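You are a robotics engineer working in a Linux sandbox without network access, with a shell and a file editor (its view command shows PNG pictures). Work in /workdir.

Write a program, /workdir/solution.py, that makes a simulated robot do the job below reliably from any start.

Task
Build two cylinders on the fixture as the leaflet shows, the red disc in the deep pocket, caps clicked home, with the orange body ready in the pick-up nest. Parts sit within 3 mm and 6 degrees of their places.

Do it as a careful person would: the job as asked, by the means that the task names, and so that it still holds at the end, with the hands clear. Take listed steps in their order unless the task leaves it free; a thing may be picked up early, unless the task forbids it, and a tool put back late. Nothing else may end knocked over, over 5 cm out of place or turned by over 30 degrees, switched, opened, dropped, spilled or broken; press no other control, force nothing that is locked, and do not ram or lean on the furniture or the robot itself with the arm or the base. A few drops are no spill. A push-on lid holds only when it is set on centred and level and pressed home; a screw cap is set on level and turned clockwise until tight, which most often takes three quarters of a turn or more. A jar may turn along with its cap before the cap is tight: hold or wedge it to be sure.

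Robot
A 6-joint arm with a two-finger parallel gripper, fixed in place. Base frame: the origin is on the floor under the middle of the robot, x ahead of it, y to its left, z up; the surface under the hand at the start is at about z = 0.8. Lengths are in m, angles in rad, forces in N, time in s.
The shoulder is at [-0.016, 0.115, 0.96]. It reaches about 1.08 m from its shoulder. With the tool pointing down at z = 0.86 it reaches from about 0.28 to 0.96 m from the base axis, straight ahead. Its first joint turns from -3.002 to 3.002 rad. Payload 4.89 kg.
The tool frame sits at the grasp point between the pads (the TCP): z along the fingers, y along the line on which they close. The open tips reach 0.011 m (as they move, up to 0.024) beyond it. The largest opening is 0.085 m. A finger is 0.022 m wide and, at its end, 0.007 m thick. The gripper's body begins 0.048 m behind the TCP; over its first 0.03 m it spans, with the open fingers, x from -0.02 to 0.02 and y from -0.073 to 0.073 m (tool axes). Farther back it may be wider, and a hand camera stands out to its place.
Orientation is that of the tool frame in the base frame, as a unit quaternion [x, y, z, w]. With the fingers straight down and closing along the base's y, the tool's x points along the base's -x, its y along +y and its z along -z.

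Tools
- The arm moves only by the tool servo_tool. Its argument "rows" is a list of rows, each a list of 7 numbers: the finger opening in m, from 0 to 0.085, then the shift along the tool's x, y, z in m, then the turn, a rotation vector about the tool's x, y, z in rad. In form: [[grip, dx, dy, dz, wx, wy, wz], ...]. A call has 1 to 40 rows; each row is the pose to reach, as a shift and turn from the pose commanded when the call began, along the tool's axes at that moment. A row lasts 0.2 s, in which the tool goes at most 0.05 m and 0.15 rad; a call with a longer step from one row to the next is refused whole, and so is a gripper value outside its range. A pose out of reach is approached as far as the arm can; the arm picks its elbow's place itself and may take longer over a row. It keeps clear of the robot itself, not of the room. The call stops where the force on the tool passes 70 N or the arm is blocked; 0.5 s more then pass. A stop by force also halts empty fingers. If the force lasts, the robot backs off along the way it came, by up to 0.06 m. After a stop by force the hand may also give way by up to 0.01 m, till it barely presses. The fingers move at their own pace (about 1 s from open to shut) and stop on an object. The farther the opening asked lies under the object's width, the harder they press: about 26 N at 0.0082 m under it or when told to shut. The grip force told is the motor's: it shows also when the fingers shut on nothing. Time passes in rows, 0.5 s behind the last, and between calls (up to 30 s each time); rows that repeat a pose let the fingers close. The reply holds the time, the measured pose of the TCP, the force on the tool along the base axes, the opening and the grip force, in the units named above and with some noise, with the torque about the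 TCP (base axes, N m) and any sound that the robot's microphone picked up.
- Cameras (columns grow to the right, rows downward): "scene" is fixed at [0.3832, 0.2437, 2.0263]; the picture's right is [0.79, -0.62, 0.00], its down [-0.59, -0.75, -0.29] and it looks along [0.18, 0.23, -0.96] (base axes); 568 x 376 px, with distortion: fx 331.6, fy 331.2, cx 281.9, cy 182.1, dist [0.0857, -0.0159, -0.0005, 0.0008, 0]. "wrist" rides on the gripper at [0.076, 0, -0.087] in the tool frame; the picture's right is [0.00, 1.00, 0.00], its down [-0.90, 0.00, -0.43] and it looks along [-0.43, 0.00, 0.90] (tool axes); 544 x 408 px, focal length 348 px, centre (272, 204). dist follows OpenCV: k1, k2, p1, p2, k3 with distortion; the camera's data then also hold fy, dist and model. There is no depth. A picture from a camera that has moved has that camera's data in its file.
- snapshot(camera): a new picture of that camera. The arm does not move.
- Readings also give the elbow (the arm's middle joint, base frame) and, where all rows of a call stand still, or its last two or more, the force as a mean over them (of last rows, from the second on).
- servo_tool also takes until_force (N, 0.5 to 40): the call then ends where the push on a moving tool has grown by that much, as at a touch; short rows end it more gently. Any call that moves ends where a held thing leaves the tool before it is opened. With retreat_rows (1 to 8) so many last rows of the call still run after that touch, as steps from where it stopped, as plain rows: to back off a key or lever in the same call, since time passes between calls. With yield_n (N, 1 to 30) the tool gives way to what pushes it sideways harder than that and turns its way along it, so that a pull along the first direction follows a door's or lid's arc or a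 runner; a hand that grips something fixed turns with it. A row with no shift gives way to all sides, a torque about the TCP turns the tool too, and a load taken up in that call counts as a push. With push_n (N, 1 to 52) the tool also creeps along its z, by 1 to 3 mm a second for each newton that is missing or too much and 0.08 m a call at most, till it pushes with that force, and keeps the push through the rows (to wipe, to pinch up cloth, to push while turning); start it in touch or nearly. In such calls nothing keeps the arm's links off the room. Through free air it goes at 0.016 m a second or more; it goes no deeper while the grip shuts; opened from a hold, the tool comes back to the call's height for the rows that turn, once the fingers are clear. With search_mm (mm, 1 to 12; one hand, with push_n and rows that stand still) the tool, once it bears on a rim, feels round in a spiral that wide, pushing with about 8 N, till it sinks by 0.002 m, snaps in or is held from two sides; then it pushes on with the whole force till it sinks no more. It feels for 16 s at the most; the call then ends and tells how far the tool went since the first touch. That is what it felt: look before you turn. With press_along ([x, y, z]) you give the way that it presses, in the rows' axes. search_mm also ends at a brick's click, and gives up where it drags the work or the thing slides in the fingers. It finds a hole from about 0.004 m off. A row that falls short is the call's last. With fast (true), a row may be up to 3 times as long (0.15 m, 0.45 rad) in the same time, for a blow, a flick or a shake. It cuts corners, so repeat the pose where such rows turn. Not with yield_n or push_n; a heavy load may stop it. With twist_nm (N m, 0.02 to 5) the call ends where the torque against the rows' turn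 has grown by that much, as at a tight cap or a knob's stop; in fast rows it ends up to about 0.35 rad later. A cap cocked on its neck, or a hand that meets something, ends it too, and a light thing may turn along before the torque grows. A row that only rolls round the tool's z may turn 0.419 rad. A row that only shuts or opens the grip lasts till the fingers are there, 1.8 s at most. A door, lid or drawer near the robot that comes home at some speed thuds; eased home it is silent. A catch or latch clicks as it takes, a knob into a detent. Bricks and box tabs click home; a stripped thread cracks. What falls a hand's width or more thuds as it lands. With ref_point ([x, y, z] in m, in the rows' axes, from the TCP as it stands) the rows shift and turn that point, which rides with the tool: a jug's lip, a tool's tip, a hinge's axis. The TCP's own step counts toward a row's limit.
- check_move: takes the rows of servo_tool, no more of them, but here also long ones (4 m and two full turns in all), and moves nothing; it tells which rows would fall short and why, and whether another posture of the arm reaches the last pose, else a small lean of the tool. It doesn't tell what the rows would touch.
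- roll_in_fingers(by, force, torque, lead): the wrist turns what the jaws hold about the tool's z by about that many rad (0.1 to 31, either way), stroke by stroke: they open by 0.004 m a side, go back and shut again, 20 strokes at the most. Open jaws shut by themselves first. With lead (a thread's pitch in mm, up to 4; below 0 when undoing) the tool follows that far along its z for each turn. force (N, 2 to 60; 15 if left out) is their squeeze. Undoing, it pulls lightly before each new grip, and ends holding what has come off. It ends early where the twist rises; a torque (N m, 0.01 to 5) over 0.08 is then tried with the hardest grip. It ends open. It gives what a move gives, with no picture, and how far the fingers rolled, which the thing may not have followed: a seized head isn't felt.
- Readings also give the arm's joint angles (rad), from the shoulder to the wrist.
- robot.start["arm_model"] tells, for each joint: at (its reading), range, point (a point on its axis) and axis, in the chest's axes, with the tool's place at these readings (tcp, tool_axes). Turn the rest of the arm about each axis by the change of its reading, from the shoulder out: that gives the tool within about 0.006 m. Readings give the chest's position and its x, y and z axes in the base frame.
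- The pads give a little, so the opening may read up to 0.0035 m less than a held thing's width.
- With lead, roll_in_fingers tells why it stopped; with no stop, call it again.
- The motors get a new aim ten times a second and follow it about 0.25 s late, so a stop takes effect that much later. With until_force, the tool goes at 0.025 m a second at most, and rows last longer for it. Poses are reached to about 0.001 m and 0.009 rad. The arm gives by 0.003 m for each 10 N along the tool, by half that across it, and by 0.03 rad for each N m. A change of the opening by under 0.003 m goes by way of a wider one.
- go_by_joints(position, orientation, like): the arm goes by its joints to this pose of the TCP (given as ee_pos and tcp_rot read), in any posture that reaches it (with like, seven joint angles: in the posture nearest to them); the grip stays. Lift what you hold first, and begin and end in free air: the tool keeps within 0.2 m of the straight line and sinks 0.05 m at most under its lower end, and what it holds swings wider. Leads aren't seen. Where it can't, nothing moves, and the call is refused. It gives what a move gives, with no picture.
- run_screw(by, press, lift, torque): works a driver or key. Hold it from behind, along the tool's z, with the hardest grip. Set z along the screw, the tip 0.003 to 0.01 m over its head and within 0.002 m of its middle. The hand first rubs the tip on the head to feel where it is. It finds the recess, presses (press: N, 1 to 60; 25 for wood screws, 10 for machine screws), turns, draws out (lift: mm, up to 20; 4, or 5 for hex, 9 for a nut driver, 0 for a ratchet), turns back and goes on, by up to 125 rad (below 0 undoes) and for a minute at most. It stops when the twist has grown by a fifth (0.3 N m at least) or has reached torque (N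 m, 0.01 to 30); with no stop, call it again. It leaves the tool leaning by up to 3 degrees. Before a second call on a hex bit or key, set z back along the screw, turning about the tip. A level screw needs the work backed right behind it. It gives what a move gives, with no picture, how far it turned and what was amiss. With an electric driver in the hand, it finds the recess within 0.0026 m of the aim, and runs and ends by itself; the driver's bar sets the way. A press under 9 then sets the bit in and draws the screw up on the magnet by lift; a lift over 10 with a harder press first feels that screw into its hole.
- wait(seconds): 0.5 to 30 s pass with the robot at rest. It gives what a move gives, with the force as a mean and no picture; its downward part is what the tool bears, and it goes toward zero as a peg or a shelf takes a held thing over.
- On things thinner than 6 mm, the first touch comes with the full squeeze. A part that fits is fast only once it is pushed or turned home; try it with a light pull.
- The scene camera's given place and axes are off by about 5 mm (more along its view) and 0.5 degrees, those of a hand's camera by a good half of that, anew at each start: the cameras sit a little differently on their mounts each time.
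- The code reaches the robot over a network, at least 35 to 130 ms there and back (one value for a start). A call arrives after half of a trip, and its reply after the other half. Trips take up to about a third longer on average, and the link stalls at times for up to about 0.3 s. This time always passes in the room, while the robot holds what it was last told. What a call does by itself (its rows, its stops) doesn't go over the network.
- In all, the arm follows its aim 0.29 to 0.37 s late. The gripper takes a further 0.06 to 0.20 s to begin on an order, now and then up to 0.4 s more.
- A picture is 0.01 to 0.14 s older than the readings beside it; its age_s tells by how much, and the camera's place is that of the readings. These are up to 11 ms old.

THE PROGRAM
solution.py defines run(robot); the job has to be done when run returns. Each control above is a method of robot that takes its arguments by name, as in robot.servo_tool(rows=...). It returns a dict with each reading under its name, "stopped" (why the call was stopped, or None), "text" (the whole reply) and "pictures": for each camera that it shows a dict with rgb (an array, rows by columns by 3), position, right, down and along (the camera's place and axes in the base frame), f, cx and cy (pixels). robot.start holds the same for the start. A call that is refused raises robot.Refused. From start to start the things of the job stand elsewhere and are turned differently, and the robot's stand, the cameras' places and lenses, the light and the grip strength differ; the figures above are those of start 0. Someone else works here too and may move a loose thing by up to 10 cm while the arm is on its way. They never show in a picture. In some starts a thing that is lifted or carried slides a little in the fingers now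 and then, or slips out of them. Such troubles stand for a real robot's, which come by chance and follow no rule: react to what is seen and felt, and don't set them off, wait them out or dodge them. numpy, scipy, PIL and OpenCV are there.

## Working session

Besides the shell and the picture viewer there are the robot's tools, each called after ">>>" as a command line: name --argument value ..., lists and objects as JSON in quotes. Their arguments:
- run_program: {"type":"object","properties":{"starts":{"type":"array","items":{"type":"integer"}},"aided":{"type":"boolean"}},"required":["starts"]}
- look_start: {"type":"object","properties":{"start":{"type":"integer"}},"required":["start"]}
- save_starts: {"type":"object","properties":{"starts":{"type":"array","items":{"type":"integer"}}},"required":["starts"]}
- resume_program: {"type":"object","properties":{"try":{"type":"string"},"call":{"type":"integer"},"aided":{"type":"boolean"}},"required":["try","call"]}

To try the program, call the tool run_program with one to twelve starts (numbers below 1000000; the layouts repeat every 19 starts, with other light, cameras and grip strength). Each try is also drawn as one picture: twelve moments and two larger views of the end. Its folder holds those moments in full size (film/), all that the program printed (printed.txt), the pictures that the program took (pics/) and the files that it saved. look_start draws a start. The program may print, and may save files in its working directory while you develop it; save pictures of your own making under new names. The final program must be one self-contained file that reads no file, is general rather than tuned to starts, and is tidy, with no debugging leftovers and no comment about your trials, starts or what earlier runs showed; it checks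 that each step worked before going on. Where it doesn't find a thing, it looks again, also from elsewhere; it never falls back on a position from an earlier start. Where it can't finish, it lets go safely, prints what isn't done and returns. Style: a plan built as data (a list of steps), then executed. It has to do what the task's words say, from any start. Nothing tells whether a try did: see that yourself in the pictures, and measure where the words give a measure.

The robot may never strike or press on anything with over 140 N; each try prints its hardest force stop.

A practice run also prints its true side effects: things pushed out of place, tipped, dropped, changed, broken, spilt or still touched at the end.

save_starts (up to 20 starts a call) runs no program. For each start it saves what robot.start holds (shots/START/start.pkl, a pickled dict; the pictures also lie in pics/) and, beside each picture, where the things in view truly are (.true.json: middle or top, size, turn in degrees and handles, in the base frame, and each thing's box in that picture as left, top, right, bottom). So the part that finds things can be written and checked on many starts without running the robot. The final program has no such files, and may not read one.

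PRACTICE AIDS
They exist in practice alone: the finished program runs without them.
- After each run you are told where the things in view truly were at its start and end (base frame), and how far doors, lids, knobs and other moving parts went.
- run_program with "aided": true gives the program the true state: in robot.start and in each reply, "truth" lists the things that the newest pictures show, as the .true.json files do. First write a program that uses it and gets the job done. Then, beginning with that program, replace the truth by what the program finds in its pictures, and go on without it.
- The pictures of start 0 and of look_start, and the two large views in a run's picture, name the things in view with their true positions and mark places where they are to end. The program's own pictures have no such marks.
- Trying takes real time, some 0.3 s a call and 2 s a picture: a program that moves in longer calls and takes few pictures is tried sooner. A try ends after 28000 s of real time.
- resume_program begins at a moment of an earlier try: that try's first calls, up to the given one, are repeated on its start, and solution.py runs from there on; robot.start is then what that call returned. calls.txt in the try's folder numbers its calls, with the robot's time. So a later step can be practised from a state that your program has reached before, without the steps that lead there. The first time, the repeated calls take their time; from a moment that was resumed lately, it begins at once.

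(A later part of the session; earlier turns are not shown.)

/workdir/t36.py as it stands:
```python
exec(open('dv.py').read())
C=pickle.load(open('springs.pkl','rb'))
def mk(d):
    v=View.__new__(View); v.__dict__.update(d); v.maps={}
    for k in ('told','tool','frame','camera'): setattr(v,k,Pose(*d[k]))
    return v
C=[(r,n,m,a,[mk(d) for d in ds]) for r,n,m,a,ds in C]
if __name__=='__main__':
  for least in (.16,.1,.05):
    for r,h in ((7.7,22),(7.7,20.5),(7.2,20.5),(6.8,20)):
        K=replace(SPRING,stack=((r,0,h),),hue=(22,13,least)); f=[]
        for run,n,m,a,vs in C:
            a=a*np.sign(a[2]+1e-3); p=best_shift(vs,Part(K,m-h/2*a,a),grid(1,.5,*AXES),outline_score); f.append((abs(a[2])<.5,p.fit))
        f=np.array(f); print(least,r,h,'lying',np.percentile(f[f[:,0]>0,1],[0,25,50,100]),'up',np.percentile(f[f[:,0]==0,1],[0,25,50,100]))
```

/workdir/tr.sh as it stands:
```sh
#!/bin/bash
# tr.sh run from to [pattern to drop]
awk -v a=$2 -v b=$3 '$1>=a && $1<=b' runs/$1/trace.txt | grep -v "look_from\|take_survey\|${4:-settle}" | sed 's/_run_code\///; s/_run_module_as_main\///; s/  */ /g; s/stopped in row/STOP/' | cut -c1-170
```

>>> run_program --starts '[26,27,28,29,30,31]' --aided true

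```text
start 26: the program ran to its end; ended at 2250 s after 1161 calls; force stops 0; side effects: none; picture: runs/018_start26/film.png
truly, at the start (base frame, m): red disc part middle [0.789, 0.499, 0.839], turned -45.0 degrees; wide white piston middle [0.623, 0.394, 0.816], turned -45.0 degrees; green practice body middle [0.546, 0.47, 0.819], turned -45.0 degrees; narrow brass piston middle [0.766, 0.254, 0.816], turned 126.0 degrees; copper spring middle [0.79, 0.227, 0.813], turned -45.0 degrees; orange practice body middle [0.831, 0.186, 0.819], turned -45.0 degrees; yellow practice cap middle [0.664, 0.353, 0.811], turned -45.0 degrees; yellow practice cap middle [0.713, 0.304, 0.811], turned -45.0 degrees
truly, at the end (base frame, m): red disc part middle [0.755, 0.534, 0.826], turned -45.0 degrees; wide white piston middle [0.623, 0.394, 0.816], turned -45.0 degrees; copper spring middle [0.681, 0.428, 0.809], turned -45.0 degrees; green practice body middle [0.789, 0.499, 0.839], turned -39.0 degrees; narrow brass piston middle [0.789, 0.5, 0.838], turned -8.0 degrees; copper spring middle [0.7, 0.418, 0.808], turned -47.0 degrees; orange practice body middle [0.831, 0.186, 0.819], turned -45.0 degrees; yellow practice cap middle [0.664, 0.353, 0.811], turned -45.0 degrees; yellow practice cap middle [0.713, 0.304, 0.811], turned -45.0 degrees; practice parts rail middle [0.689, 0.328, 0.803], turned -45.0 degrees; upper coils middle [0.924, 0.378, 0.929], slid to 0.0 (shut 0.0, open 0.008); upper coils middle [0.697, 0.415, 0.808], slid to 0.0034 (shut 0.0, open 0.008); upper coils middle [0.687, 0.433, 0.809], slid to -0.0 (shut 0.0, open 0.008); spring feeder slide middle [0.915, 0.386, 0.826], slid to 0.0 (shut 0.0, open 0.066)
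truly, parts that move: upper coils slides from 0 (shut) to 8 (open) mm: 0 at the start, 0 to 3.4 on the way, -0 at the end; spring feeder slide slides from 0 (shut) to 66 (open) mm: 0 at the start, 0 to 0 on the way, 0 at the end; slotted stop bar slides from 0 (shut) to 40 (open) mm: 0 at the start, 0 to 0 on the way, 0 at the end; clamp knob turns from 0 (shut) to 180 (open) degrees: 0 at the start, 0 to 0 on the way, 0 at the end; height probe slides from 0 (shut) to 64 (open) mm: 0 at the start, 0 to 0 on the way, 0 at the end; cap pusher slides from 0 (shut) to 83 (open) mm: 0 at the start, 0 to 0 on the way, 0 at the end
Trouble: DROP copper spring at [-65.   62.2  81.3].
Trouble: the copper spring wasn't found.
The copper spring has fallen over and is stood up again.
Trouble: the fingers can't get at the copper spring.
Trouble: the copper spring wasn't found.
Trouble: the copper spring wasn't found.
Trouble: the copper spring wasn't found.
Trouble: the copper spring wasn't found.
Trouble: the copper spring wasn't found.
The copper spring has fallen over and is stood up again.
Trouble: the fingers can't get at the copper spring.
FAILED copper spring to the deep pocket
Trouble: DROP narrow brass piston at [-50.7  43.   95.8].
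The narrow brass piston has fallen over and is stood up again.
The narrow brass piston has fallen over and is stood up again.
Trouble: DROP narrow brass piston at [-50.7 123.8  96.3].
The narrow brass piston has fallen over and is stood up again.
Trouble: DROP narrow brass piston at [-50.7 144.4  95.5].
The narrow brass piston has fallen over and is stood up again.
The narrow brass piston has fallen over and is stood up again.
Trouble: DROP copper spring at [-50.   42.1  94.8].
Trouble: the copper spring wasn't found.
Trouble: the copper spring wasn't found.
Trouble: the copper spring wasn't found.
Trouble: the copper spring wasn't found.
The copper spring has fallen over and is stood up again.
Trouble: the copper spring slipped out of the fingers.
Trouble: the copper spring wasn't found.
Trouble: the copper spring wasn't found.
Trouble: the copper spring wasn't found.
FAILED copper spring to the shallow pocket
The job is done.

start 27: the program ran to its end; ended at 3158 s after 1551 calls; force stops 0; side effects: none; picture: runs/018_start27/film.png
truly, at the start (base frame, m): red disc part middle [0.647, 0.499, 0.839], turned -45.0 degrees; wide white piston middle [0.469, 0.393, 0.816], turned -83.0 degrees; green practice body middle [0.405, 0.47, 0.819], turned -45.0 degrees; narrow brass piston middle [0.613, 0.263, 0.816], turned -45.0 degrees; copper spring middle [0.648, 0.227, 0.813], turned -45.0 degrees; orange practice body middle [0.689, 0.186, 0.819], turned -45.0 degrees; yellow practice cap middle [0.522, 0.353, 0.811], turned -45.0 degrees; yellow practice cap middle [0.572, 0.304, 0.811], turned -45.0 degrees; upper coils middle [0.648, 0.227, 0.821], slid to 0.0 (shut 0.0, open 0.008); practice parts rail middle [0.547, 0.328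, 0.803], turned -45.0 degrees
truly, at the end (base frame, m): red disc part middle [0.614, 0.533, 0.826], turned -45.0 degrees; wide white piston middle [0.469, 0.393, 0.816], turned -83.0 degrees; green practice body middle [0.647, 0.499, 0.839], turned -45.0 degrees; narrow brass piston middle [0.647, 0.499, 0.838], turned -77.0 degrees; copper spring middle [0.52, 0.358, 0.821], turned -46.0 degrees; orange practice body middle [0.689, 0.186, 0.819], turned -45.0 degrees; yellow practice cap middle [0.522, 0.353, 0.811], turned -45.0 degrees; yellow practice cap middle [0.572, 0.304, 0.811], turned -45.0 degrees; upper coils middle [0.52, 0.358, 0.829], slid to 0.0 (shut 0.0, open 0.008); practice parts rail middle [0.547, 0.328, 0.803], turned -45.0 degrees; upper coils middle [0.782, 0.378, 0.929], slid to 0.0 (shut 0.0, open 0.008); coil spring middle [0.782, 0.378, 0.921], turned -45.0 degrees; spring feeder slide middle [0.774, 0.386, 0.826], slid to 0.0 (shut 0.0, open 0.066); end cap middle [0.936, 0.478, 0.936], turned -45.0 degrees
truly, parts that move: upper coils slides from 0 (shut) to 8 (open) mm: 0 at the start, 0 to 8 on the way, 0 at the end; spring feeder slide slides from 0 (shut) to 66 (open) mm: 0 at the start, 0 to 0 on the way, 0 at the end; clamp knob turns from 0 (shut) to 180 (open) degrees: 0 at the start, 0 to 0 on the way, 0 at the end; slotted stop bar slides from 0 (shut) to 40 (open) mm: 0 at the start, 0 to 0 on the way, 0 at the end; cap pusher slides from 0 (shut) to 83 (open) mm: 0 at the start, 0 to 0 on the way, 0 at the end; height probe slides from 0 (shut) to 64 (open) mm: 0 at the start, 0 to 0 on the way, 0 at the end
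Trouble: DROP copper spring at [-65.   77.8  82.3].
The copper spring has fallen over and is stood up again.
Trouble: DROP copper spring at [-65.   41.2  81.9].
The copper spring has fallen over and is stood up again.
The copper spring has fallen over and is stood up again.
Trouble: the copper spring wasn't found.
The copper spring has fallen over and is stood up again.
The copper spring has fallen over and is stood up again.
The copper spring has fallen over and is stood up again.
The copper spring has fallen over and is stood up again.
Trouble: the fingers didn't close on the copper spring as expected.
The copper spring has fallen over and is stood up again.
FAILED copper spring to the deep pocket
Trouble: DROP narrow brass piston at [50.   2.7 96. ].
Trouble: DROP narrow brass piston at [-50.2  85.6  96.2].
Trouble: DROP narrow brass piston at [-56.9 145.2  96.1].
Trouble: DROP copper spring at [-50.4  21.3  94.5].
Trouble: the copper spring wasn't found.
The copper spring has fallen over and is stood up again.
The copper spring has fallen over and is stood up again.
The copper spring has fallen over and is stood up again.
The copper spring has fallen over and is stood up again.
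Trouble: the fingers didn't close on the copper spring as expected.
The copper spring has fallen over and is stood up again.
The copper spring has fallen over and is stood up again.
The copper spring has fallen over and is stood up again.
FAILED copper spring to the shallow pocket
The job is done.

start 28: the program ran to its end; ended at 1626 s after 791 calls; force stops 0; side effects: none; picture: runs/018_start28/film.png
truly, at the start (base frame, m): red disc part middle [0.824, 0.393, 0.839], turned -45.0 degrees; wide white piston middle [0.658, 0.288, 0.816], turned -45.0 degrees; copper spring middle [0.612, 0.323, 0.813], turned -73.0 degrees; green practice body middle [0.582, 0.364, 0.819], turned -45.0 degrees; narrow brass piston middle [0.79, 0.156, 0.816], turned -45.0 degrees; copper spring middle [0.825, 0.121, 0.813], turned -45.0 degrees; orange practice body middle [0.866, 0.08, 0.819], turned -45.0 degrees; yellow practice cap middle [0.699, 0.247, 0.811], turned -45.0 degrees; yellow practice cap middle [0.749, 0.197, 0.811], turned -45.0 degrees; upper coils middle [0.612, 0.323, 0.821], slid to 0.0 (shut 0.0, open 0.008); spare end cap middle [0.409, 0.602, 0.807], turned -45.0 degrees; upper coils middle [0.45, 0.627, 0.817], slid to 0.0 (shut 0.0, open 0.008); practice parts rail middle [0.724, 0.222, 0.803], turned -45.0 degrees; coil spring middle [0.45, 0.627, 0.809], turned 121.0 degrees; spare end cap middle [0.373, 0.638, 0.807], turned -45.0 degrees; tray of spare parts middle [0.426, 0.655, 0.806], turned -45.0 degrees
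truly, at the end (base frame, m): red disc part middle [0.79, 0.427, 0.826], turned -45.0 degrees; wide white piston middle [0.658, 0.288, 0.816], turned -45.0 degrees; copper spring middle [0.791, 0.427, 0.83], turned -79.0 degrees; green practice body middle [0.824, 0.394, 0.839], turned -45.0 degrees; narrow brass piston middle [0.601, 0.183, 0.809], turned -79.0 degrees; copper spring middle [0.825, 0.394, 0.843], turned -33.0 degrees; orange practice body middle [0.866, 0.08, 0.819], turned -45.0 degrees; yellow practice cap middle [0.699, 0.247, 0.811], turned -45.0 degrees; yellow practice cap middle [0.749, 0.197, 0.811], turned -45.0 degrees; practice parts rail middle [0.724, 0.222, 0.803], turned -45.0 degrees; upper coils middle [0.959, 0.271, 0.929], slid to 0.0 (shut 0.0, open 0.008); spring feeder slide middle [0.951, 0.28, 0.826], slid to 0.0 (shut 0.0, open 0.066); end cap middle [1.113, 0.372, 0.936], turned -45.0 degrees
truly, parts that move: upper coils slides from 0 (shut) to 8 (open) mm: 0 at the start, 0 to 0.1 on the way, 0 at the end; spring feeder slide slides from 0 (shut) to 66 (open) mm: 0 at the start, 0 to 0 on the way, 0 at the end; clamp knob turns from 0 (shut) to 180 (open) degrees: 0 at the start, 0 to 0 on the way, 0 at the end; cap pusher slides from 0 (shut) to 83 (open) mm: 0 at the start, 0 to 0 on the way, 0 at the end; height probe slides from 0 (shut) to 64 (open) mm: 0 at the start, 0 to 0 on the way, 0 at the end; slotted stop bar slides from 0 (shut) to 40 (open) mm: 0 at the start, 0 to 0 on the way, 0 at the end
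Trouble: DROP copper spring at [-82.  178.4  81.4].
The copper spring has fallen over and is stood up again.
The copper spring has fallen over and is stood up again.
Trouble: DROP copper spring at [-65.  123.8  82.3].
The copper spring has fallen over and is stood up again.
Trouble: DROP copper spring at [-65.  144.4  81.6].
Trouble: DROP narrow brass piston at [-50.5 123.8  95.9].
Trouble: DROP narrow brass piston at [-50.8 178.8  96.5].
The narrow brass piston has fallen over and is stood up again.
The narrow brass piston has fallen over and is stood up again.
Trouble: DROP narrow brass piston at [-50.5 165.   97.1].
The narrow brass piston has fallen over and is stood up again.
The narrow brass piston has fallen over and is stood up again.
The narrow brass piston has fallen over and is stood up again.
The narrow brass piston has fallen over and is stood up again.
The narrow brass piston has fallen over and is stood up again.
The narrow brass piston has fallen over and is stood up again.
The narrow brass piston has fallen over and is stood up again.
The narrow brass piston has fallen over and is stood up again.
FAILED narrow brass piston to the shallow pocket
Trouble: DROP copper spring at [-50.5 123.8  94.8].
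Trouble: DROP copper spring at [-51.1 109.4  95.6].
Trouble: DROP copper spring at [-51.  165.   94.3].
The job is done.

start 29: the program ran to its end; ended at 1435 s after 730 calls; force stops 1, the hardest at 70 N; side effects: none; picture: runs/018_start29/film.png
truly, at the start (base frame, m): red disc part middle [0.753, 0.535, 0.839], turned -45.0 degrees; wide white piston middle [0.587, 0.429, 0.816], turned -45.0 degrees; green practice body middle [0.511, 0.506, 0.819], turned -45.0 degrees; narrow brass piston middle [0.719, 0.298, 0.816], turned -45.0 degrees; copper spring middle [0.754, 0.263, 0.813], turned -45.0 degrees; orange practice body middle [0.795, 0.222, 0.819], turned -45.0 degrees; yellow practice cap middle [0.628, 0.388, 0.811], turned -45.0 degrees; yellow practice cap middle [0.678, 0.339, 0.811], turned -45.0 degrees
truly, at the end (base frame, m): red disc part middle [0.72, 0.569, 0.826], turned -44.0 degrees; wide white piston middle [0.587, 0.429, 0.816], turned -45.0 degrees; copper spring middle [0.72, 0.569, 0.83], turned -11.0 degrees; green practice body middle [0.753, 0.534, 0.839], turned -30.0 degrees; narrow brass piston middle [0.753, 0.534, 0.838], turned 170.0 degrees; copper spring middle [0.753, 0.535, 0.846], turned -101.0 degrees; orange practice body middle [0.795, 0.222, 0.819], turned -45.0 degrees; yellow practice cap middle [0.63, 0.389, 0.811], turned -45.0 degrees; yellow practice cap middle [0.678, 0.339, 0.811], turned -45.0 degrees; practice parts rail middle [0.653, 0.364, 0.803], turned -45.0 degrees; upper coils middle [0.888, 0.413, 0.929], slid to 0.0 (shut 0.0, open 0.008); spring feeder slide middle [0.88, 0.421, 0.826], slid to 0.0 (shut 0.0, open 0.066)
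truly, parts that move: upper coils slides from 0 (shut) to 8 (open) mm: 0 at the start, 0 to 7.9 on the way, 0 at the end; spring feeder slide slides from 0 (shut) to 66 (open) mm: 0 at the start, 0 to 0 on the way, 0 at the end; slotted stop bar slides from 0 (shut) to 40 (open) mm: 0 at the start, 0 to 0 on the way, 0 at the end; clamp knob turns from 0 (shut) to 180 (open) degrees: 0 at the start, 0 to 0 on the way, 0 at the end; cap pusher slides from 0 (shut) to 83 (open) mm: 0 at the start, 0 to 0 on the way, 0 at the end; height probe slides from 0 (shut) to 64 (open) mm: 0 at the start, 0 to 0 on the way, 0 at the end
Trouble: DROP copper spring at [-84.7   0.1  82.2].
The copper spring has fallen over and is stood up again.
The copper spring has fallen over and is stood up again.
Trouble: DROP copper spring at [-65.   82.5  82.2].
Trouble: DROP copper spring at [-64.7 165.   81.4].
Trouble: DROP narrow brass piston at [-50.4  20.6  95.6].
The narrow brass piston has fallen over and is stood up again.
Trouble: the fingers touched something above the narrow brass piston.
The narrow brass piston has fallen over and is stood up again.
The narrow brass piston has fallen over and is stood up again.
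Trouble: DROP narrow brass piston at [-50.7 -19.1  96.5].
The narrow brass piston has fallen over and is stood up again.
Trouble: DROP narrow brass piston at [-50.4 165.   96.2].
Trouble: DROP copper spring at [-50.7  41.2  94.7].
The copper spring has fallen over and is stood up again.
The copper spring has fallen over and is stood up again.
Trouble: DROP copper spring at [-58.8 -77.9  94.3].
The copper spring has fallen over and is stood up again.
Trouble: DROP copper spring at [-50.7 144.4  95.4].
The job is done.

start 30: the program ran to its end; ended at 2182 s after 1225 calls; force stops 0; side effects: none; picture: runs/018_start30/film.png
truly, at the start (base frame, m): red disc part middle [0.718, 0.428, 0.839], turned -45.0 degrees; wide white piston middle [0.552, 0.323, 0.816], turned -45.0 degrees; copper spring middle [0.525, 0.344, 0.813], turned 108.0 degrees; green practice body middle [0.476, 0.4, 0.819], turned -45.0 degrees; narrow brass piston middle [0.684, 0.192, 0.816], turned -45.0 degrees; copper spring middle [0.719, 0.156, 0.813], turned -45.0 degrees; orange practice body middle [0.76, 0.115, 0.819], turned -45.0 degrees; yellow practice cap middle [0.593, 0.282, 0.811], turned -45.0 degrees; yellow practice cap middle [0.643, 0.233, 0.811], turned -45.0 degrees; upper coils middle [0.525, 0.344, 0.821], slid to 0.0 (shut 0.0, open 0.008); practice parts rail middle [0.618, 0.257, 0.803], turned -45.0 degrees; upper coils middle [0.719, 0.156, 0.821], slid to 0.0 (shut 0.0, open 0.008)
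truly, at the end (base frame, m): red disc part middle [0.685, 0.462, 0.826], turned -45.0 degrees; wide white piston middle [0.549, 0.321, 0.816], turned -44.0 degrees; green practice body middle [0.718, 0.427, 0.839], turned -30.0 degrees; narrow brass piston middle [0.629, 0.34, 0.807], turned 125.0 degrees; copper spring middle [0.718, 0.427, 0.843], turned -170.0 degrees; orange practice body middle [0.759, 0.115, 0.819], turned -44.0 degrees; yellow practice cap middle [0.591, 0.28, 0.811], turned -44.0 degrees; yellow practice cap middle [0.641, 0.231, 0.811], turned -44.0 degrees; practice parts rail middle [0.616, 0.256, 0.803], turned -44.0 degrees; upper coils middle [0.686, 0.461, 0.83], slid to 0.0 (shut 0.0, open 0.008); spring feeder slide middle [0.845, 0.315, 0.826], slid to 0.0 (shut 0.0, open 0.066); end cap middle [1.007, 0.407, 0.936], turned -45.0 degrees
truly, parts that move: upper coils slides from 0 (shut) to 8 (open) mm: 0 at the start, 0 to 8 on the way, 0 at the end; spring feeder slide slides from 0 (shut) to 66 (open) mm: 0 at the start, 0 to 0 on the way, 0 at the end; clamp knob turns from 0 (shut) to 180 (open) degrees: 0 at the start, 0 to 0 on the way, 0 at the end; slotted stop bar slides from 0 (shut) to 40 (open) mm: 0 at the start, 0 to 0 on the way, 0 at the end; cap pusher slides from 0 (shut) to 83 (open) mm: 0 at the start, 0 to 0 on the way, 0 at the end; height probe slides from 0 (shut) to 64 (open) mm: 0 at the start, 0 to 0 on the way, 0 at the end
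Trouble: DROP copper spring at [-65.  123.8  81.1].
Trouble: DROP copper spring at [-65.  165.   81.6].
The copper spring has fallen over and is stood up again.
Trouble: DROP copper spring at [-65.  144.4  81.8].
Trouble: DROP narrow brass piston at [30.2  0.1 94.9].
The narrow brass piston has fallen over and is stood up again.
The narrow brass piston has fallen over and is stood up again.
Trouble: DROP narrow brass piston at [-50.4  61.9  96.7].
The narrow brass piston has fallen over and is stood up again.
Trouble: the fingers touched something above the narrow brass piston.
The narrow brass piston has fallen over and is stood up again.
Trouble: the fingers touched something above the narrow brass piston.
The narrow brass piston has fallen over and is stood up again.
Trouble: the fingers touched something above the narrow brass piston.
The narrow brass piston has fallen over and is stood up again.
Trouble: the fingers touched something above the narrow brass piston.
The narrow brass piston has fallen over and is stood up again.
Trouble: the fingers touched something above the narrow brass piston.
The narrow brass piston has fallen over and is stood up again.
Trouble: the fingers touched something above the narrow brass piston.
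The narrow brass piston has fallen over and is stood up again.
Trouble: the fingers touched something above the narrow brass piston.
The narrow brass piston has fallen over and is stood up again.
Trouble: the fingers touched something above the narrow brass piston.
FAILED narrow brass piston to the shallow pocket
Trouble: DROP copper spring at [-50.4  20.6  94.7].
The copper spring has fallen over and is stood up again.
Trouble: the fingers didn't close on the copper spring as expected.
The copper spring has fallen over and is stood up again.
Trouble: the fingers didn't close on the copper spring as expected.
The copper spring has fallen over and is stood up again.
The copper spring has fallen over and is stood up again.
Trouble: DROP copper spring at [-50.4 103.1  94.4].
Trouble: DROP copper spring at [-48.7 165.   94.9].
The job is done.

start 31: the program ran to its end; ended at 1608 s after 850 calls; force stops 0; side effects: none; picture: runs/018_start31/film.png
truly, at the start (base frame, m): red disc part middle [0.753, 0.392, 0.839], turned -44.0 degrees; green practice body middle [0.511, 0.364, 0.819], turned -45.0 degrees; narrow brass piston middle [0.739, 0.158, 0.816], turned -5.0 degrees; copper spring middle [0.754, 0.121, 0.813], turned -45.0 degrees; orange practice body middle [0.795, 0.08, 0.819], turned -45.0 degrees; yellow practice cap middle [0.629, 0.247, 0.811], turned -45.0 degrees; yellow practice cap middle [0.678, 0.198, 0.811], turned -45.0 degrees; upper coils middle [0.754, 0.121, 0.821], slid to 0.0 (shut 0.0, open 0.008)
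truly, at the end (base frame, m): red disc part middle [0.72, 0.426, 0.826], turned -44.0 degrees; wide white piston middle [0.574, 0.29, 0.816], turned -153.0 degrees; copper spring middle [0.721, 0.425, 0.83], turned -100.0 degrees; green practice body middle [0.754, 0.394, 0.839], turned -30.0 degrees; orange practice body middle [0.795, 0.08, 0.819], turned -45.0 degrees; yellow practice cap middle [0.629, 0.247, 0.811], turned -45.0 degrees; yellow practice cap middle [0.678, 0.198, 0.811], turned -45.0 degrees; practice parts rail middle [0.653, 0.222, 0.803], turned -45.0 degrees; upper coils middle [0.888, 0.272, 0.929], slid to 0.0 (shut 0.0, open 0.008); upper coils middle [0.754, 0.394, 0.843], slid to 0.0 (shut 0.0, open 0.008); spring feeder slide middle [0.88, 0.28, 0.826], slid to 0.0 (shut 0.0, open 0.066); end cap middle [1.042, 0.372, 0.936], turned -45.0 degrees
truly, parts that move: upper coils slides from 0 (shut) to 8 (open) mm: 0 at the start, 0 to 8 on the way, 0 at the end; spring feeder slide slides from 0 (shut) to 66 (open) mm: 0 at the start, 0 to 0 on the way, 0 at the end; clamp knob turns from 0 (shut) to 180 (open) degrees: 0 at the start, 0 to 0 on the way, 0 at the end; slotted stop bar slides from 0 (shut) to 40 (open) mm: 0 at the start, 0 to 0 on the way, 0 at the end; cap pusher slides from 0 (shut) to 83 (open) mm: 0 at the start, 0 to 0 on the way, 0 at the end; height probe slides from 0 (shut) to 64 (open) mm: 0 at the start, 0 to 0 on the way, 0 at the end
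Trouble: DROP copper spring at [-65.   21.2  81.2].
The copper spring has fallen over and is stood up again.
Trouble: DROP copper spring at [-65.  123.8  81.4].
Trouble: DROP copper spring at [-65.  165.   82.5].
Trouble: DROP narrow brass piston at [-51.1  96.7  96.3].
The narrow brass piston has fallen over and is stood up again.
The narrow brass piston has fallen over and is stood up again.
The narrow brass piston has fallen over and is stood up again.
The narrow brass piston has fallen over and is stood up again.
The narrow brass piston has fallen over and is stood up again.
The narrow brass piston has fallen over and is stood up again.
The narrow brass piston has fallen over and is stood up again.
The narrow brass piston has fallen over and is stood up again.
FAILED narrow brass piston to the shallow pocket
Trouble: DROP copper spring at [-51.1  61.9  93.6].
The copper spring has fallen over and is stood up again.
Trouble: the fingers touched something above the copper spring.
The copper spring has fallen over and is stood up again.
Trouble: the fingers touched something above the copper spring.
The copper spring has fallen over and is stood up again.
The copper spring has fallen over and is stood up again.
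Trouble: DROP copper spring at [-51.1  82.5  93.8].
Trouble: DROP copper spring at [-51.  144.9  95.1].
The job is done.
```

```bash
cd /workdir; cat t34.py; grep -n "DROP at\|examine ->\|plan_grasp\|FAILED\|likely_places" runs/018_start26/trace.txt | cut -d: -f2- | sed 's/  */ /g' | cut -c1-150 | sed -n 2,40p; grep "look examine" runs/018_start26/trace.txt | sed 's/  */ /g' | cut -c1-170 | head -8
```

```text
exec(open('dv.py').read())
import re
# usage: run n kindletter ...   shows the three examine views up to n, with the logged fit
rows=[]
for a in sys.argv[1:]:
    run,n=a.split(':'); n=int(n); L=Log(run); tr=open(f'runs/{run}/trace.txt').read()
    m=re.search(rf'^{n}\s+examine -> <(.{{6}}) \[(.*?)\] ax (?:\[(.*?)\])? fit ([-\d.]+)',tr,re.M)
    kind=[x for x in KN.values() if x.name[:6]==m[1]][0]; p=Part(kind,np.array(eval(m[2])),unit(eval(m[3])) if m[3] else UP)
    vs=L.before(n,3); it=[draw(v,[],3,crop=(p.middle,40)) for v in vs]
    print(a,m[0][-60:],[(np.round(c,1).tolist(),t['tilt']) for k,c,t in vs[0].truth if k is kind and apart(c,p.middle)<40])
    for v in vs:
        v.raw=np.repeat((v.covered(kind)*160+v.coloured(kind)*95).astype(np.uint8)[...,None],3,2); it.append(draw(v,[p],3,crop=(p.middle,40)))
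    rows.append(np.hstack(it))
cv2.imwrite('o.png',np.vstack(rows)[...,::-1])
68 plan_grasp -> <grasp [-143.7 0.2 40.6] [0. 0.] op 27 w 15 sure True cost -3.0> 
76 DROP at [-65. 62.2 81.3] None
91 likely_places -> [[-68.4 71.6 16. ] [-72.4 79.6 44. ]] 
97 likely_places -> [[-68.4 73.6 12. ]] 
97 examine -> <copper [-70.68, 78.62, 2.54] ax [0.03, -1.0, 0.03] fit 0.34> (2s)
119 likely_places -> [[-66.4 69.6 16. ]] 
125 likely_places -> [] 
125 examine -> <copper [-157.27, -3.07, -13.36] ax [0.39, 0.08, 0.92] fit 0.00> 
139 likely_places -> [[-68.4 71.6 16. ] [-72.4 79.6 44. ]] 
145 likely_places -> [[-68.4 73.6 12. ]] 
145 examine -> <copper [-70.52, 58.52, 1.15] ax [-0.03, 1.0, 0.05] fit 0.31> (3s)
167 likely_places -> [[-66.4 69.6 16. ]] 
173 likely_places -> [] 
173 examine -> <copper [-155.91, 5.03, -11.87] ax [0.36, -0.34, 0.87] fit 0.00> 
188 likely_places -> [[-66.8 68.7 12. ] [-62.8 60.7 40. ]] 
194 likely_places -> [[-68.8 72.7 12. ]] 
194 examine -> <copper [-72.4, 78.44, 0.32] ax [0.08, -0.99, 0.08] fit 0.29> 
216 likely_places -> [[-68.8 70. 12. ]] 
222 likely_places -> [] 
222 examine -> <copper [-152.4, -9.61, -3.37] ax [0.72, 0.41, 0.57] fit 0.00> (2s)
237 likely_places -> [[-66.8 68.7 16. ] [-62.8 60.7 44. ]] 
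243 likely_places -> [[-68.8 70.7 14. ]] 
243 examine -> <copper [-64.98, 59.06, 0.63] ax [-0.08, 0.99, 0.08] fit 0.29> (2s)
265 likely_places -> [[-68.8 70. 12. ]] 
271 likely_places -> [] 
271 examine -> <copper [-156.71, -4.04, -4.96] ax [0.61, 0.49, 0.63] fit 0.00> (2s)
286 likely_places -> [[-66.8 68.7 16. ] [-62.8 60.7 44. ]] 
292 likely_places -> [[-68.8 70.7 14. ]] 
292 examine -> <copper [-72.32, 78.13, 0.43] ax [0.07, -0.99, 0.08] fit 0.29> (2s)
314 likely_places -> [[-68.8 70. 16. ]] 
320 likely_places -> [] 
320 examine -> <copper [-153.75, -7.68, -3.69] ax [0.77, 0.26, 0.58] fit 0.00> 
335 likely_places -> [[-66.8 68.7 16. ] [-62.8 60.7 44. ]] 
341 likely_places -> [[-68.8 72.7 12. ]] 
341 examine -> <copper [-70.48, 58.76, 3.21] ax [0.0, 1.0, 0.05] fit 0.30> 
363 likely_places -> [[-68.8 70. 12. ]] 
369 likely_places -> [] 
369 examine -> <copper [-150.56, -6.09, -6.22] ax [0.57, 0.14, 0.81] fit 0.00> (2s)
384 likely_places -> [[-66.8 68.7 16. ] [-62.8 60.7 44. ]] 
93 look examine/inspect/look_from [-66.2 72.6 124.3] | copper s [-67.7 64.4 8.9] t90
95 look examine/inspect/look_from [-67.4 72.2 124.6] | copper s [-67.7 64.4 8.9] t90
97 look examine/inspect/look_from [-67.8 71.3 124.3] | copper s [-67.7 64.4 8.9] t90
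121 look examine/inspect/look_from [-141.4 1.4 126.7] | wide whi [-93.3 -0.6 15.9] t0
123 look examine/inspect/look_from [-141.8 -0.5 124.9] | wide whi [-93.3 -0.6 15.9] t0
125 look examine/inspect/look_from [-141.9 -0.3 124.5] | wide whi [-93.3 -0.6 15.9] t0
141 look examine/inspect/look_from [-67. 71.5 125.4] | copper s [-67.7 64.4 8.9] t90
143 look examine/inspect/look_from [-67.2 71.9 125.4] | copper s [-67.7 64.4 8.9] t90
```

```bash
cd /workdir; grep  "DROP at\|examine ->\|FAILED" runs/018_start26/trace.txt | sed 's/  */ /g' | cut -c1-150 | awk '/DROP/{c++} c==5' | head -6;  grep "DROP at\|examine ->\|FAILED\|plan_gr" runs/018_start27/trace.txt | sed 's/  */ /g' | cut -c1-130 | grep -v "fit 0.0"
```

```text
741 DROP at [-50. 42.1 94.8] None
763 examine -> <copper [-55.62, 59.0, 9.23] ax [-0.0, 1.0, 0.05] fit 0.26> (3s)
791 examine -> <copper [128.96, -0.09, -13.17] ax [0.44, 0.17, 0.88] fit 0.00> (2s)
812 examine -> <copper [-56.26, 58.81, 9.15] ax [0.03, 1.0, 0.02] fit 0.26> 
840 examine -> <copper [129.23, -5.55, -3.48] ax [0.61, 0.56, 0.56] fit 0.00> 
861 examine -> <copper [-55.53, 78.9, 7.84] ax [0.01, -1.0, 0.08] fit 0.30> 
45 plan_grasp -> <grasp [-50.6 191.6 67.5] [0. 0.] op 52 w 40 sure True cost -1.8> 
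71 plan_grasp -> <grasp [-156.4 8. 40.6] [60. 0.] op 27 w 15 sure True cost -3.0> 
77 DROP at [-65. 77.8 82.3] None
98 examine -> <copper [-69.21, 106.44, 7.55] ax [-0.02, -1.0, 0.1] fit 0.64> 
126 examine -> <copper [-69.07, 106.86, 8.55] ax [-0.01, -1.0, 0.01] fit 0.62> (2s)
132 plan_grasp -> <grasp [-69.4 96.2 25.7] [89. 0.] op 27 w 15 sure True cost 2.0> 
159 examine -> <copper [-56.25, -114.65, 0.91] ax fit 0.93> (2s)
159 plan_grasp -> <grasp [ -56.3 -114.7 34.5] [0. 0.] op 27 w 15 sure True cost -3.0> 
168 DROP at [-65. 41.2 81.9] None
189 examine -> <copper [-65.37, 106.79, 8.11] ax [-0.15, -0.99, 0.03] fit 0.62> 
217 examine -> <copper [-68.27, 86.6, 7.87] ax [0.15, 0.99, 0.03] fit 0.62> (3s)
223 plan_grasp -> <grasp [-66.7 96.7 25.3] [90. 0.] op 30 w 18 sure False cost 13.7> 
247 examine -> <copper [-56.92, -114.13, -4.63] ax [-0.33, 0.0, 0.95] fit 0.47> (2s)
267 examine -> <copper [-51.19, -113.95, 2.23] ax [-0.65, 0.01, 0.76] fit 0.36> (2s)
273 examine -> <copper [-69.62, -113.73, 7.85] ax [1.0, -0.03, 0.03] fit 0.35> 
279 examine -> <copper [-49.71, -114.06, 6.85] ax [-1.0, 0.03, 0.05] fit 0.25> 
313 plan_grasp -> <grasp [ -60.3 -114.1 25.3] [0. 0.] op 27 w 15 sure True cost -3.0> 
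335 examine -> <copper [-42.7, -117.32, 7.76] ax [-1.0, -0.0, 0.03] fit 0.23> (3s)
356 examine -> <copper [-42.51, -117.1, 7.42] ax [-1.0, -0.0, 0.03] fit 0.27> 
362 examine -> <copper [-47.2, -117.52, 0.85] ax [-0.45, 0.03, 0.89] fit 0.42> 
368 examine -> <copper [-42.23, -114.63, 21.43] ax [-1.0, -0.09, 0.02] fit 0.28> (2s)
402 examine -> <copper [-49.35, -117.33, -4.95] ax [-0.35, 0.0, 0.94] fit 0.46> 
422 examine -> <copper [-48.92, -117.12, -4.07] ax [-0.37, 0.0, 0.93] fit 0.43> 
428 examine -> <copper [-42.53, -116.78, 7.4] ax [-1.0, -0.05, 0.05] fit 0.28> 
434 examine -> <copper [-42.57, -116.81, 7.69] ax [-1.0, -0.0, 0.02] fit 0.27> 
440 examine -> <copper [-63.57, -114.34, 38.39] ax [-0.32, 0.09, 0.94] fit 0.14> 
468 plan_grasp -> <grasp [ -52.9 -117.3 25.3] [0. 0.] op 27 w 15 sure True cost -3.0> 
490 examine -> <copper [-55.13, -115.54, -4.81] ax [-0.34, -0.11, 0.94] fit 0.45> 
511 examine -> <copper [-55.03, -115.36, -4.92] ax [-0.35, -0.12, 0.93] fit 0.46> 
517 examine -> <copper [-48.55, -116.48, 6.5] ax [-1.0, 0.03, 0.08] fit 0.30> (2s)
523 examine -> <copper [-57.0, -117.74, -5.84] ax [-0.28, 0.11, 0.95] fit 0.48> 
551 plan_grasp -> <grasp [ -59.9 -116.6 25.3] [0. 0.] op 30 w 15 sure True cost -3.0> 
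573 examine -> <copper [-55.15, -114.13, -4.33] ax [-0.34, -0.1, 0.93] fit 0.44> (2s)
594 examine -> <copper [-61.8, -115.54, -6.42] ax fit 0.32> 
600 examine -> <copper [-61.67, -115.7, -7.02] ax fit 0.40> (2s)
606 examine -> <copper [-47.7, -111.15, 42.12] ax [0.43, 0.09, 0.9] fit 0.13> 
634 plan_grasp -> <grasp [ -58.6 -115.2 25.3] [0. 0.] op 29 w 15 sure True cost -3.0> 
656 examine -> <copper [-53.94, -110.49, -4.41] ax [-0.35, -0.13, 0.93] fit 0.44> 
677 examine -> <copper [-54.6, -112.32, -4.21] ax [-0.32, -0.01, 0.95] fit 0.43> 
683 examine -> <copper [-54.31, -114.02, -4.22] ax [-0.34, 0.11, 0.94] fit 0.41> 
689 examine -> <copper [-43.95, -108.83, 44.63] ax [0.35, 0.22, 0.91] fit 0.12> 
717 plan_grasp -> <grasp [ -57.5 -111.8 25.3] [0. 0.] op 30 w 15 sure True cost -3.0> 
751 examine -> <copper [-92.44, -163.91, -7.69] ax fit 0.32> (2s)
757 examine -> <copper [-95.58, -164.29, -1.15] ax [0.35, 0.05, 0.94] fit 0.46> (2s)
797 plan_grasp -> <grasp [ -92. -163.8 25.5] [0. 0.] op 28 w 15 sure True cost -3.0> 
811 >>> FAILED copper spring to the deep pocket
816 plan_grasp -> <grasp [-201.4 -0.1 41.5] [0. 0.] op 52 w 40 sure True cost -3.0> 
842 plan_grasp -> <grasp [92.5 0.3 42. ] [0. 0.] op 24 w 8 sure True cost -2.1> 
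852 DROP at [50. 2.7 96. ] None
875 examine -> <narrow [77.94, 2.04, 7.75] ax fit 0.98> (4s)
875 plan_grasp -> <grasp [77.9 2. 42.8] [0. 0.] op 24 w 8 sure True cost -2.1> 
890 DROP at [-50.2 85.6 96.2] None
912 examine -> <narrow [-54.92, 65.52, 1.9] ax fit 1.00> (3s)
912 plan_grasp -> <grasp [-54.9 65.5 36.9] [0. 0.] op 24 w 8 sure True cost -2.1> 
923 DROP at [-56.9 145.2 96.1] None
948 examine -> <narrow [-57.25, 138.19, 35.56] ax fit 0.97> (3s)
948 plan_grasp -> <grasp [-57.2 138.2 70.6] [0. 0.] op 24 w 8 sure True cost -2.1> 
972 plan_grasp -> <grasp [142.3 0.2 40.6] [0. 0.] op 27 w 15 sure True cost -3.0> 
980 DROP at [-50.4 21.3 94.5] None
1025 examine -> <copper [-61.7, -114.04, -2.41] ax [-0.41, 0.0, 0.91] fit 0.43> 
1031 examine -> <copper [-68.72, -113.66, 0.37] ax [0.37, 0.08, 0.93] fit 0.39> 
1081 examine -> <copper [-62.41, -113.3, -4.08] ax fit 0.34> (2s)
1087 examine -> <copper [-61.74, -115.14, -3.21] ax [-0.41, 0.08, 0.91] fit 0.42> (2s)
1093 plan_grasp -> <grasp [ -76. -111.7 25.3] [-15. 0.] op 28 w 15 sure True cost -2.2> 
1115 examine -> <copper [-57.81, -112.74, -1.75] ax [-0.39, -0.27, 0.88] fit 0.40> 
1136 examine -> <copper [-64.77, -115.96, -4.24] ax [0.27, -0.0, 0.96] fit 0.39> (2s)
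1164 plan_grasp -> <grasp [ -61.8 -115.5 25.3] [-15. 0.] op 34 w 22 sure False cost 11.7> 
1189 examine -> <copper [-63.31, -115.44, -4.77] ax [0.33, -0.0, 0.94] fit 0.41> 
1232 plan_grasp -> <grasp [ -60.8 -115. 25.3] [-30. 0.] op 30 w 18 sure False cost 10.8> 
1256 examine -> <copper [-57.56, -112.44, 1.13] ax [0.44, -0.13, 0.89] fit 0.45> 
1276 examine -> <copper [-58.99, -112.99, -8.5] ax [0.45, -0.04, 0.89] fit 0.43> 
1282 examine -> <copper [-62.34, -113.54, 8.3] ax [1.0, -0.03, 0.03] fit 0.32> 
1311 plan_grasp -> <grasp [ -47.7 -113.7 41.9] [ 0. -20.] op 30 w 15 sure True cost 0.4> 
1325 examine -> <copper [-55.84, -114.07, -2.17] ax [0.39, 0.0, 0.92] fit 0.43> 
1347 examine -> <copper [-55.51, -114.94, -3.9] ax fit 0.35> 
1353 examine -> <copper [-56.79, -115.2, -3.04] ax [0.45, 0.05, 0.89] fit 0.42> 
1381 plan_grasp -> <grasp [ -40.3 -110.9 25.3] [15. 0.] op 29 w 15 sure True cost -0.9> 
1403 examine -> <copper [-54.41, -116.23, -1.6] ax [0.27, -0.19, 0.94] fit 0.41> 
1424 examine -> <copper [-57.22, -111.98, -9.03] ax [0.36, -0.31, 0.88] fit 0.49> 
1430 examine -> <copper [-47.86, -117.29, -6.61] ax fit 0.24> 
1458 plan_grasp -> <grasp [ -42.9 -112.3 25.3] [15. 0.] op 34 w 22 sure False cost 9.2> 
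1486 examine -> <copper [-54.65, -119.48, -3.52] ax [-0.38, -0.01, 0.93] fit 0.42> 
1506 examine -> <copper [-53.13, -117.61, 0.07] ax [-0.42, -0.03, 0.91] fit 0.40> 
1534 plan_grasp -> <grasp [ -57.2 -124.4 25.3] [-75. 0.] op 34 w 22 sure False cost 11.3> 
1549 >>> FAILED copper spring to the shallow pocket
```

```bash
cd /workdir; python t34.py 018_start26:97 018_start26:763 018_start27:98 018_start27:247 018_start27:335 018_start27:1025 | cut -c1-200; sed -n 40,200p /dev/null
```

```text
018_start26:97 <copper [-70.68, 78.62, 2.54] ax [0.03, -1.0, 0.03] fit 0.34 [([-67.7, 64.4, 8.9], 90)]
018_start26:763 > <copper [-55.62, 59.0, 9.23] ax [-0.0, 1.0, 0.05] fit 0.26 [([-76.2, 64.5, 8.9], 90), ([-55.7, 72.2, 8.9], 90)]
018_start27:98 copper [-69.21, 106.44, 7.55] ax [-0.02, -1.0, 0.1] fit 0.64 [([-68.7, 100.5, 7.9], 90)]
018_start27:247 pper [-56.92, -114.13, -4.63] ax [-0.33, 0.0, 0.95] fit 0.47 [([-55.2, -113.8, 7.9], 90)]
018_start27:335 copper [-42.7, -117.32, 7.76] ax [-1.0, -0.0, 0.03] fit 0.23 [([-48.8, -117.3, 7.9], 90)]
018_start27:1025 opper [-61.7, -114.04, -2.41] ax [-0.41, 0.0, 0.91] fit 0.43 [([-69.3, -113.8, 7.9], 90)]
```

View /workdir/o.png

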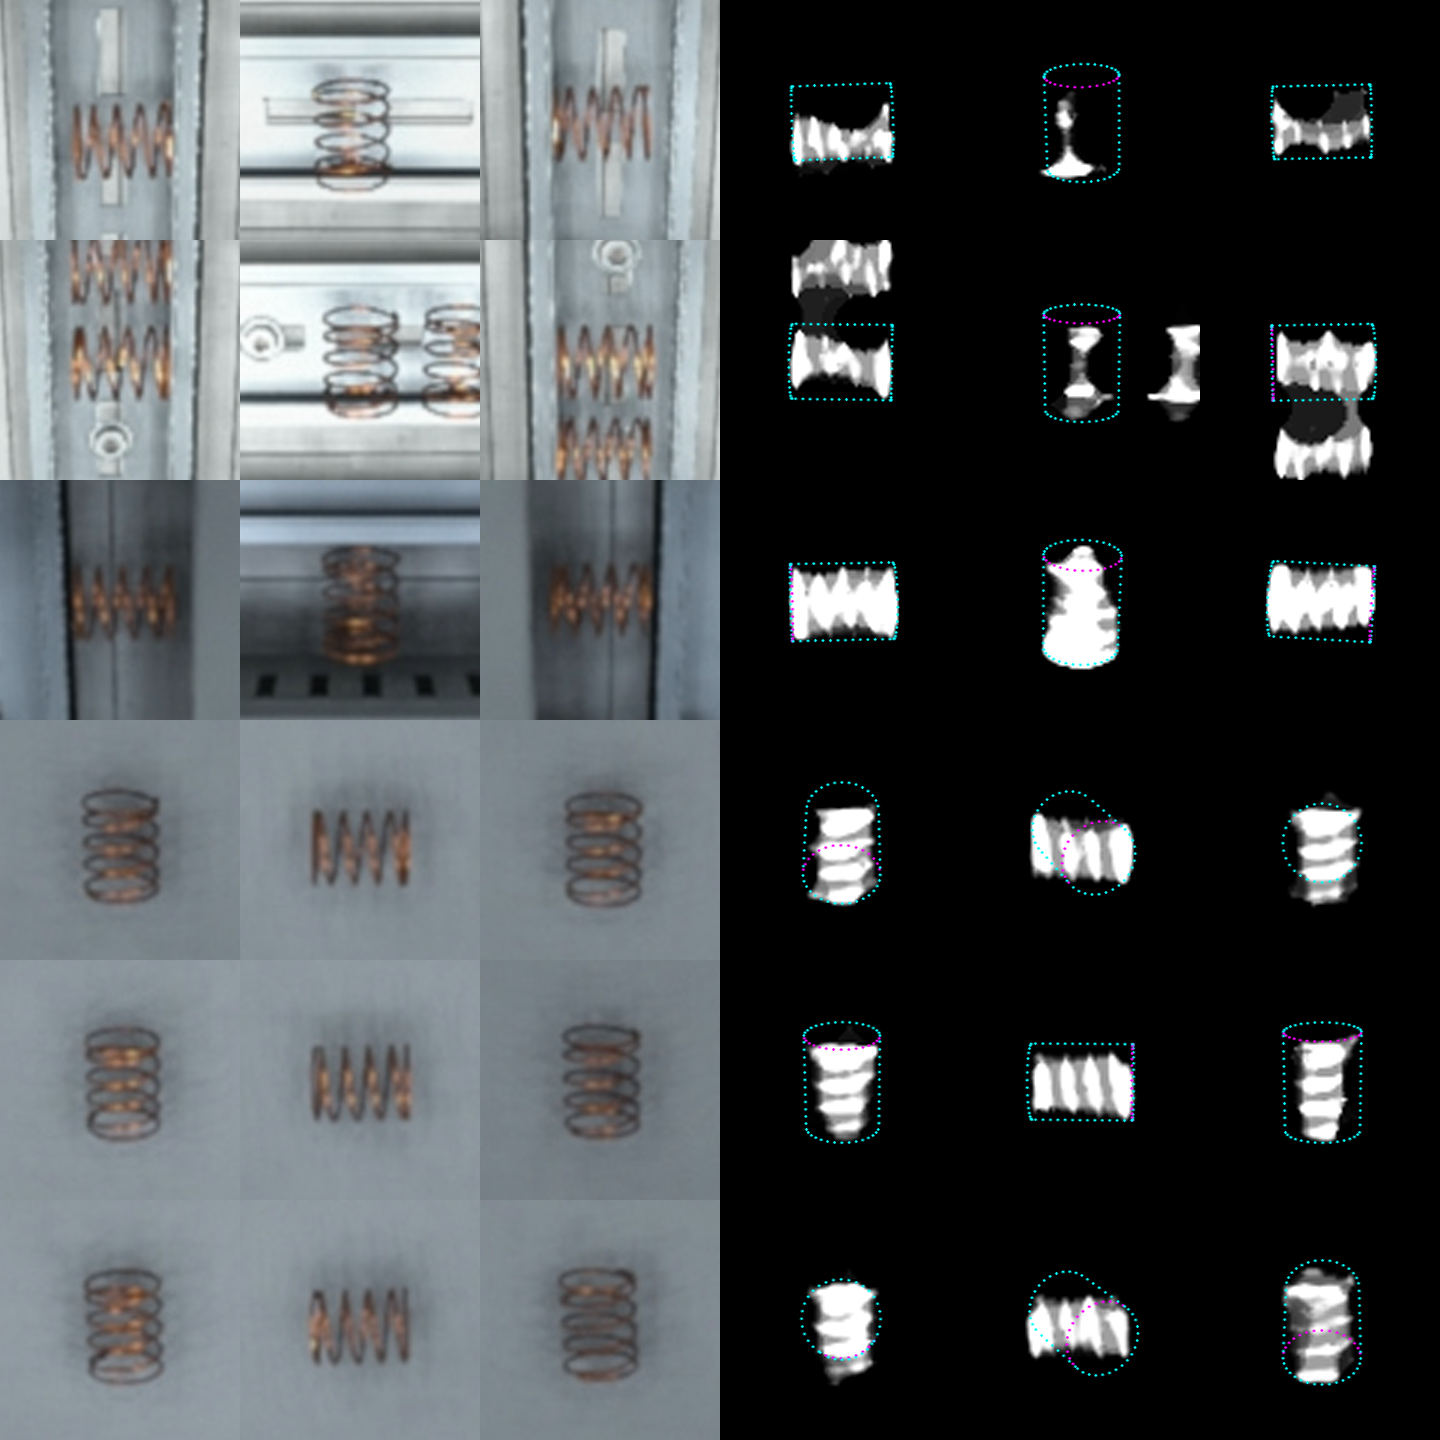

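```bash
cd /workdir; ./tr.sh 018_start27 313 330 "settle\|travel/_go" | head -24; ./tr.sh 018_start27 132 152 "settle\|travel/_go" | head -20; cat t37.py
```

```text
313 likely_places -> [] 
313 fit_any_pose -> <copper [-149.88, -12.85, -3.45] ax [0.58, 0.59, 0.56] fit 0.00> 
313 examine -> <copper [-149.88, -12.85, -3.45] ax [0.58, 0.59, 0.56] fit 0.00> 
313 locate -> <copper [-56.92, -114.13, -4.63] ax [-0.33, 0.0, 0.95] fit 0.47> (16s)
313 >>> The copper spring has fallen over and is stood up again.
313 plan_grasp -> <grasp [ -60.3 -114.1 25.3] [0. 0.] op 27 w 15 sure True cost -3.0> 
317 look _attempt/pick/confirm [ -60.4 -114.6 49.1] | copper s [ -55.2 -113.8 7.9] t90
318 reach_down/lower/shift t 640.3 [ -60.8 -115. 23.7] [-0.2 0.2] F [ 0.1 0. -0.1] w 26.7 
320 _attempt/pick/grip t 644.0 [ -59.5 -114. 25. ] [-0.2 0.2] F [0. 0.2 0.2] w 16.1 
321 lay_down/carry/shift t 645.6 [ -59.9 -113.7 39.7] [-0.2 0.2] foot [ -57.3 -113.8 10.1] F [ 0.1 -0.1 -0.1] w 16.1 
322 carry/_go/go t 647.2 [ -59.3 -114.6 39.8] [-0.2 0.2] foot [ -56.7 -114.7 10.2] F [-0.1 0.1 -0.2] w 15.6 
323 lay_down/_go/go t 649.3 [ -52.3 -115.6 51.4] [-0.7 19.1] foot [ -59.5 -115.5 22.5] F [-0.6 0.2 0.2] w 15.6 
324 lay_down/lower/shift t 652.1 [ -52.9 -114.6 35.9] [-0.7 19.1] foot [ -60.1 -114.6 7. ] F [-0.1 0.2 0.1] w 15.6 
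325 lay_down/lower/shift t 655.4 [ -52.7 -116. 26.7] [-0.7 19.1] foot [ -59.9 -115.9 -2.2] F [-0.4 0.3 0.3] w 15.6 STOP 13: the force o 
326 _attempt/lay_down/shift t 656.9 [ -53.6 -116.6 27.8] [-0.7 19.1] foot [ -60.8 -116.5 -1.1] F [-0.1 0.2 0.2] w 15.6 
327 lay_down/release/grip t 658.9 [ -53.6 -116.5 27.8] [-0.2 19.1] F [ 0.3 -0.1 0. ] w 31.4 
328 _attempt/lay_down/shift t 661.1 [ -52.5 -115.2 67.9] [-0.2 19.1] F [-0.2 -0.4 -0.1] w 31.4 
132 likely_places -> [] 
132 fit_any_pose -> <copper [-150.71, -4.84, -2.66] ax [0.59, 0.03, 0.81] fit 0.00> (2s)
132 examine -> <copper [-150.71, -4.84, -2.66] ax [0.59, 0.03, 0.81] fit 0.00> (2s)
132 locate -> <copper [-69.21, 106.44, 7.55] ax [-0.02, -1.0, 0.1] fit 0.64> (9s)
132 >>> The copper spring has fallen over and is stood up again.
132 plan_grasp -> <grasp [-69.4 96.2 25.7] [89. 0.] op 27 w 15 sure True cost 2.0> 
135 look _attempt/pick/confirm [-69.3 96.3 67.2] | copper s [-68.7 100.5 7.9] t90
136 reach_down/lower/shift t 260.2 [-68.7 93.1 31. ] [88.7 0.3] F [0.3 0.6 0.3] w 27.2 STOP 15: the force o 
137 pick/reach_down/shift t 261.6 [-67.8 93.7 34.1] [88.7 0.3] F [-0.1 0. 0.1] w 27.2 
143 reach_down/lower/shift t 270.6 [-69.8 95.7 25.6] [88.7 0.3] F [-0. 0.2 -0.2] w 27.2 
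144 _attempt/pick/grip t 272.9 [-69.8 95.7 25.6] [88.7 0.3] F [ 0.1 -0. 0.3] w 15.7 
145 lay_down/carry/shift t 274.9 [-70.6 96.1 70.5] [88.7 0.3] foot [-70.4 106.9 52.5] F [-0.1 0.6 0.3] w 15.7 
146 carry/_go/go t 280.4 [ -60.3 -117. 73. ] [-0.3 -0.1] foot [ -49.4 -117.1 55. ] F [-0.2 -0.3 -0.1] w 15.7 
147 lay_down/_go/go t 284.0 [ -45. -115.7 42.2] [-0.5 70. ] foot [ -58.2 -115.7 25.8] F [-0.2 0.2 0.3] w 15.7 
148 lay_down/lower/shift t 286.9 [ -45.1 -116. 27.4] [-0.5 70. ] foot [ -58.2 -115.9 11. ] F [-0. -0.1 -0.4] w 15.7 
149 lay_down/lower/shift t 289.4 [ -44.1 -115.5 21.4] [-0.5 69.9] foot [ -57.3 -115.3 5. ] F [ 0.7 0.1 -0.9] w 15.7 STOP 9: the force on 
150 _attempt/lay_down/shift t 290.8 [ -44.1 -115.4 21.4] [-0.5 70. ] foot [ -57.3 -115.3 5. ] F [-0.2 0. 0.4] w 15.7 
151 lay_down/release/grip t 292.9 [ -44. -115.3 21.3] [-0.5 70. ] F [-0. -0.1 0.1] w 31.7 
152 _attempt/lay_down/shift t 295.1 [ -43.6 -114. 62.3] [-0.5 70. ] F [-0.5 -0.1 0. ] w 31.7 
__name__='x'
exec(open('t36.py').read())
from multiprocessing import Pool
import multiprocessing as mp
cv2.setNumThreads(1)
def one(K,c,edge):
    run,n,m,a,vs=c; rng=np.random.default_rng(n); place=m+rng.uniform(-1,1,3)*(8,8,12)
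    q=(likely_places(vs,[v.covered(K) for v in vs],K,block(place-20,place+20,2)) or [place])[0]
    p=fit_any_pose(vs,K,q)
    return abs(a[2])<.5,p.fit,apart(p.middle,m),p.middle[2]-m[2],np.degrees(np.arccos(min(abs(p.axis@a),1)))
S=eval(sys.argv[1])
for least,r,h,blur,edge in S:
    K=SPRING
    _p=globals().get('_p',polish)
    polish=_p if edge else (lambda v,p,s,**k: p if s is edge_score else _p(v,p,s))
    R=np.array([one(K,c,edge) for c in [c for c in C if abs(c[3][2])<.5]+[c for c in C if abs(c[3][2])>.5][::3]])
    for name,X in (('lying',R[R[:,0]>0]),('up',R[R[:,0]==0])):
        print((least,r,h,blur,edge),name,'fit',np.percentile(X[:,1],[0,25,50]),'xy',np.percentile(X[:,2],[50,90,100]).round(1),'z',np.percentile(X[:,3],[0,50,100]).round(1),'ang',np.percentile(X[:,4],[50,90,100]).round(),flush=True)
```

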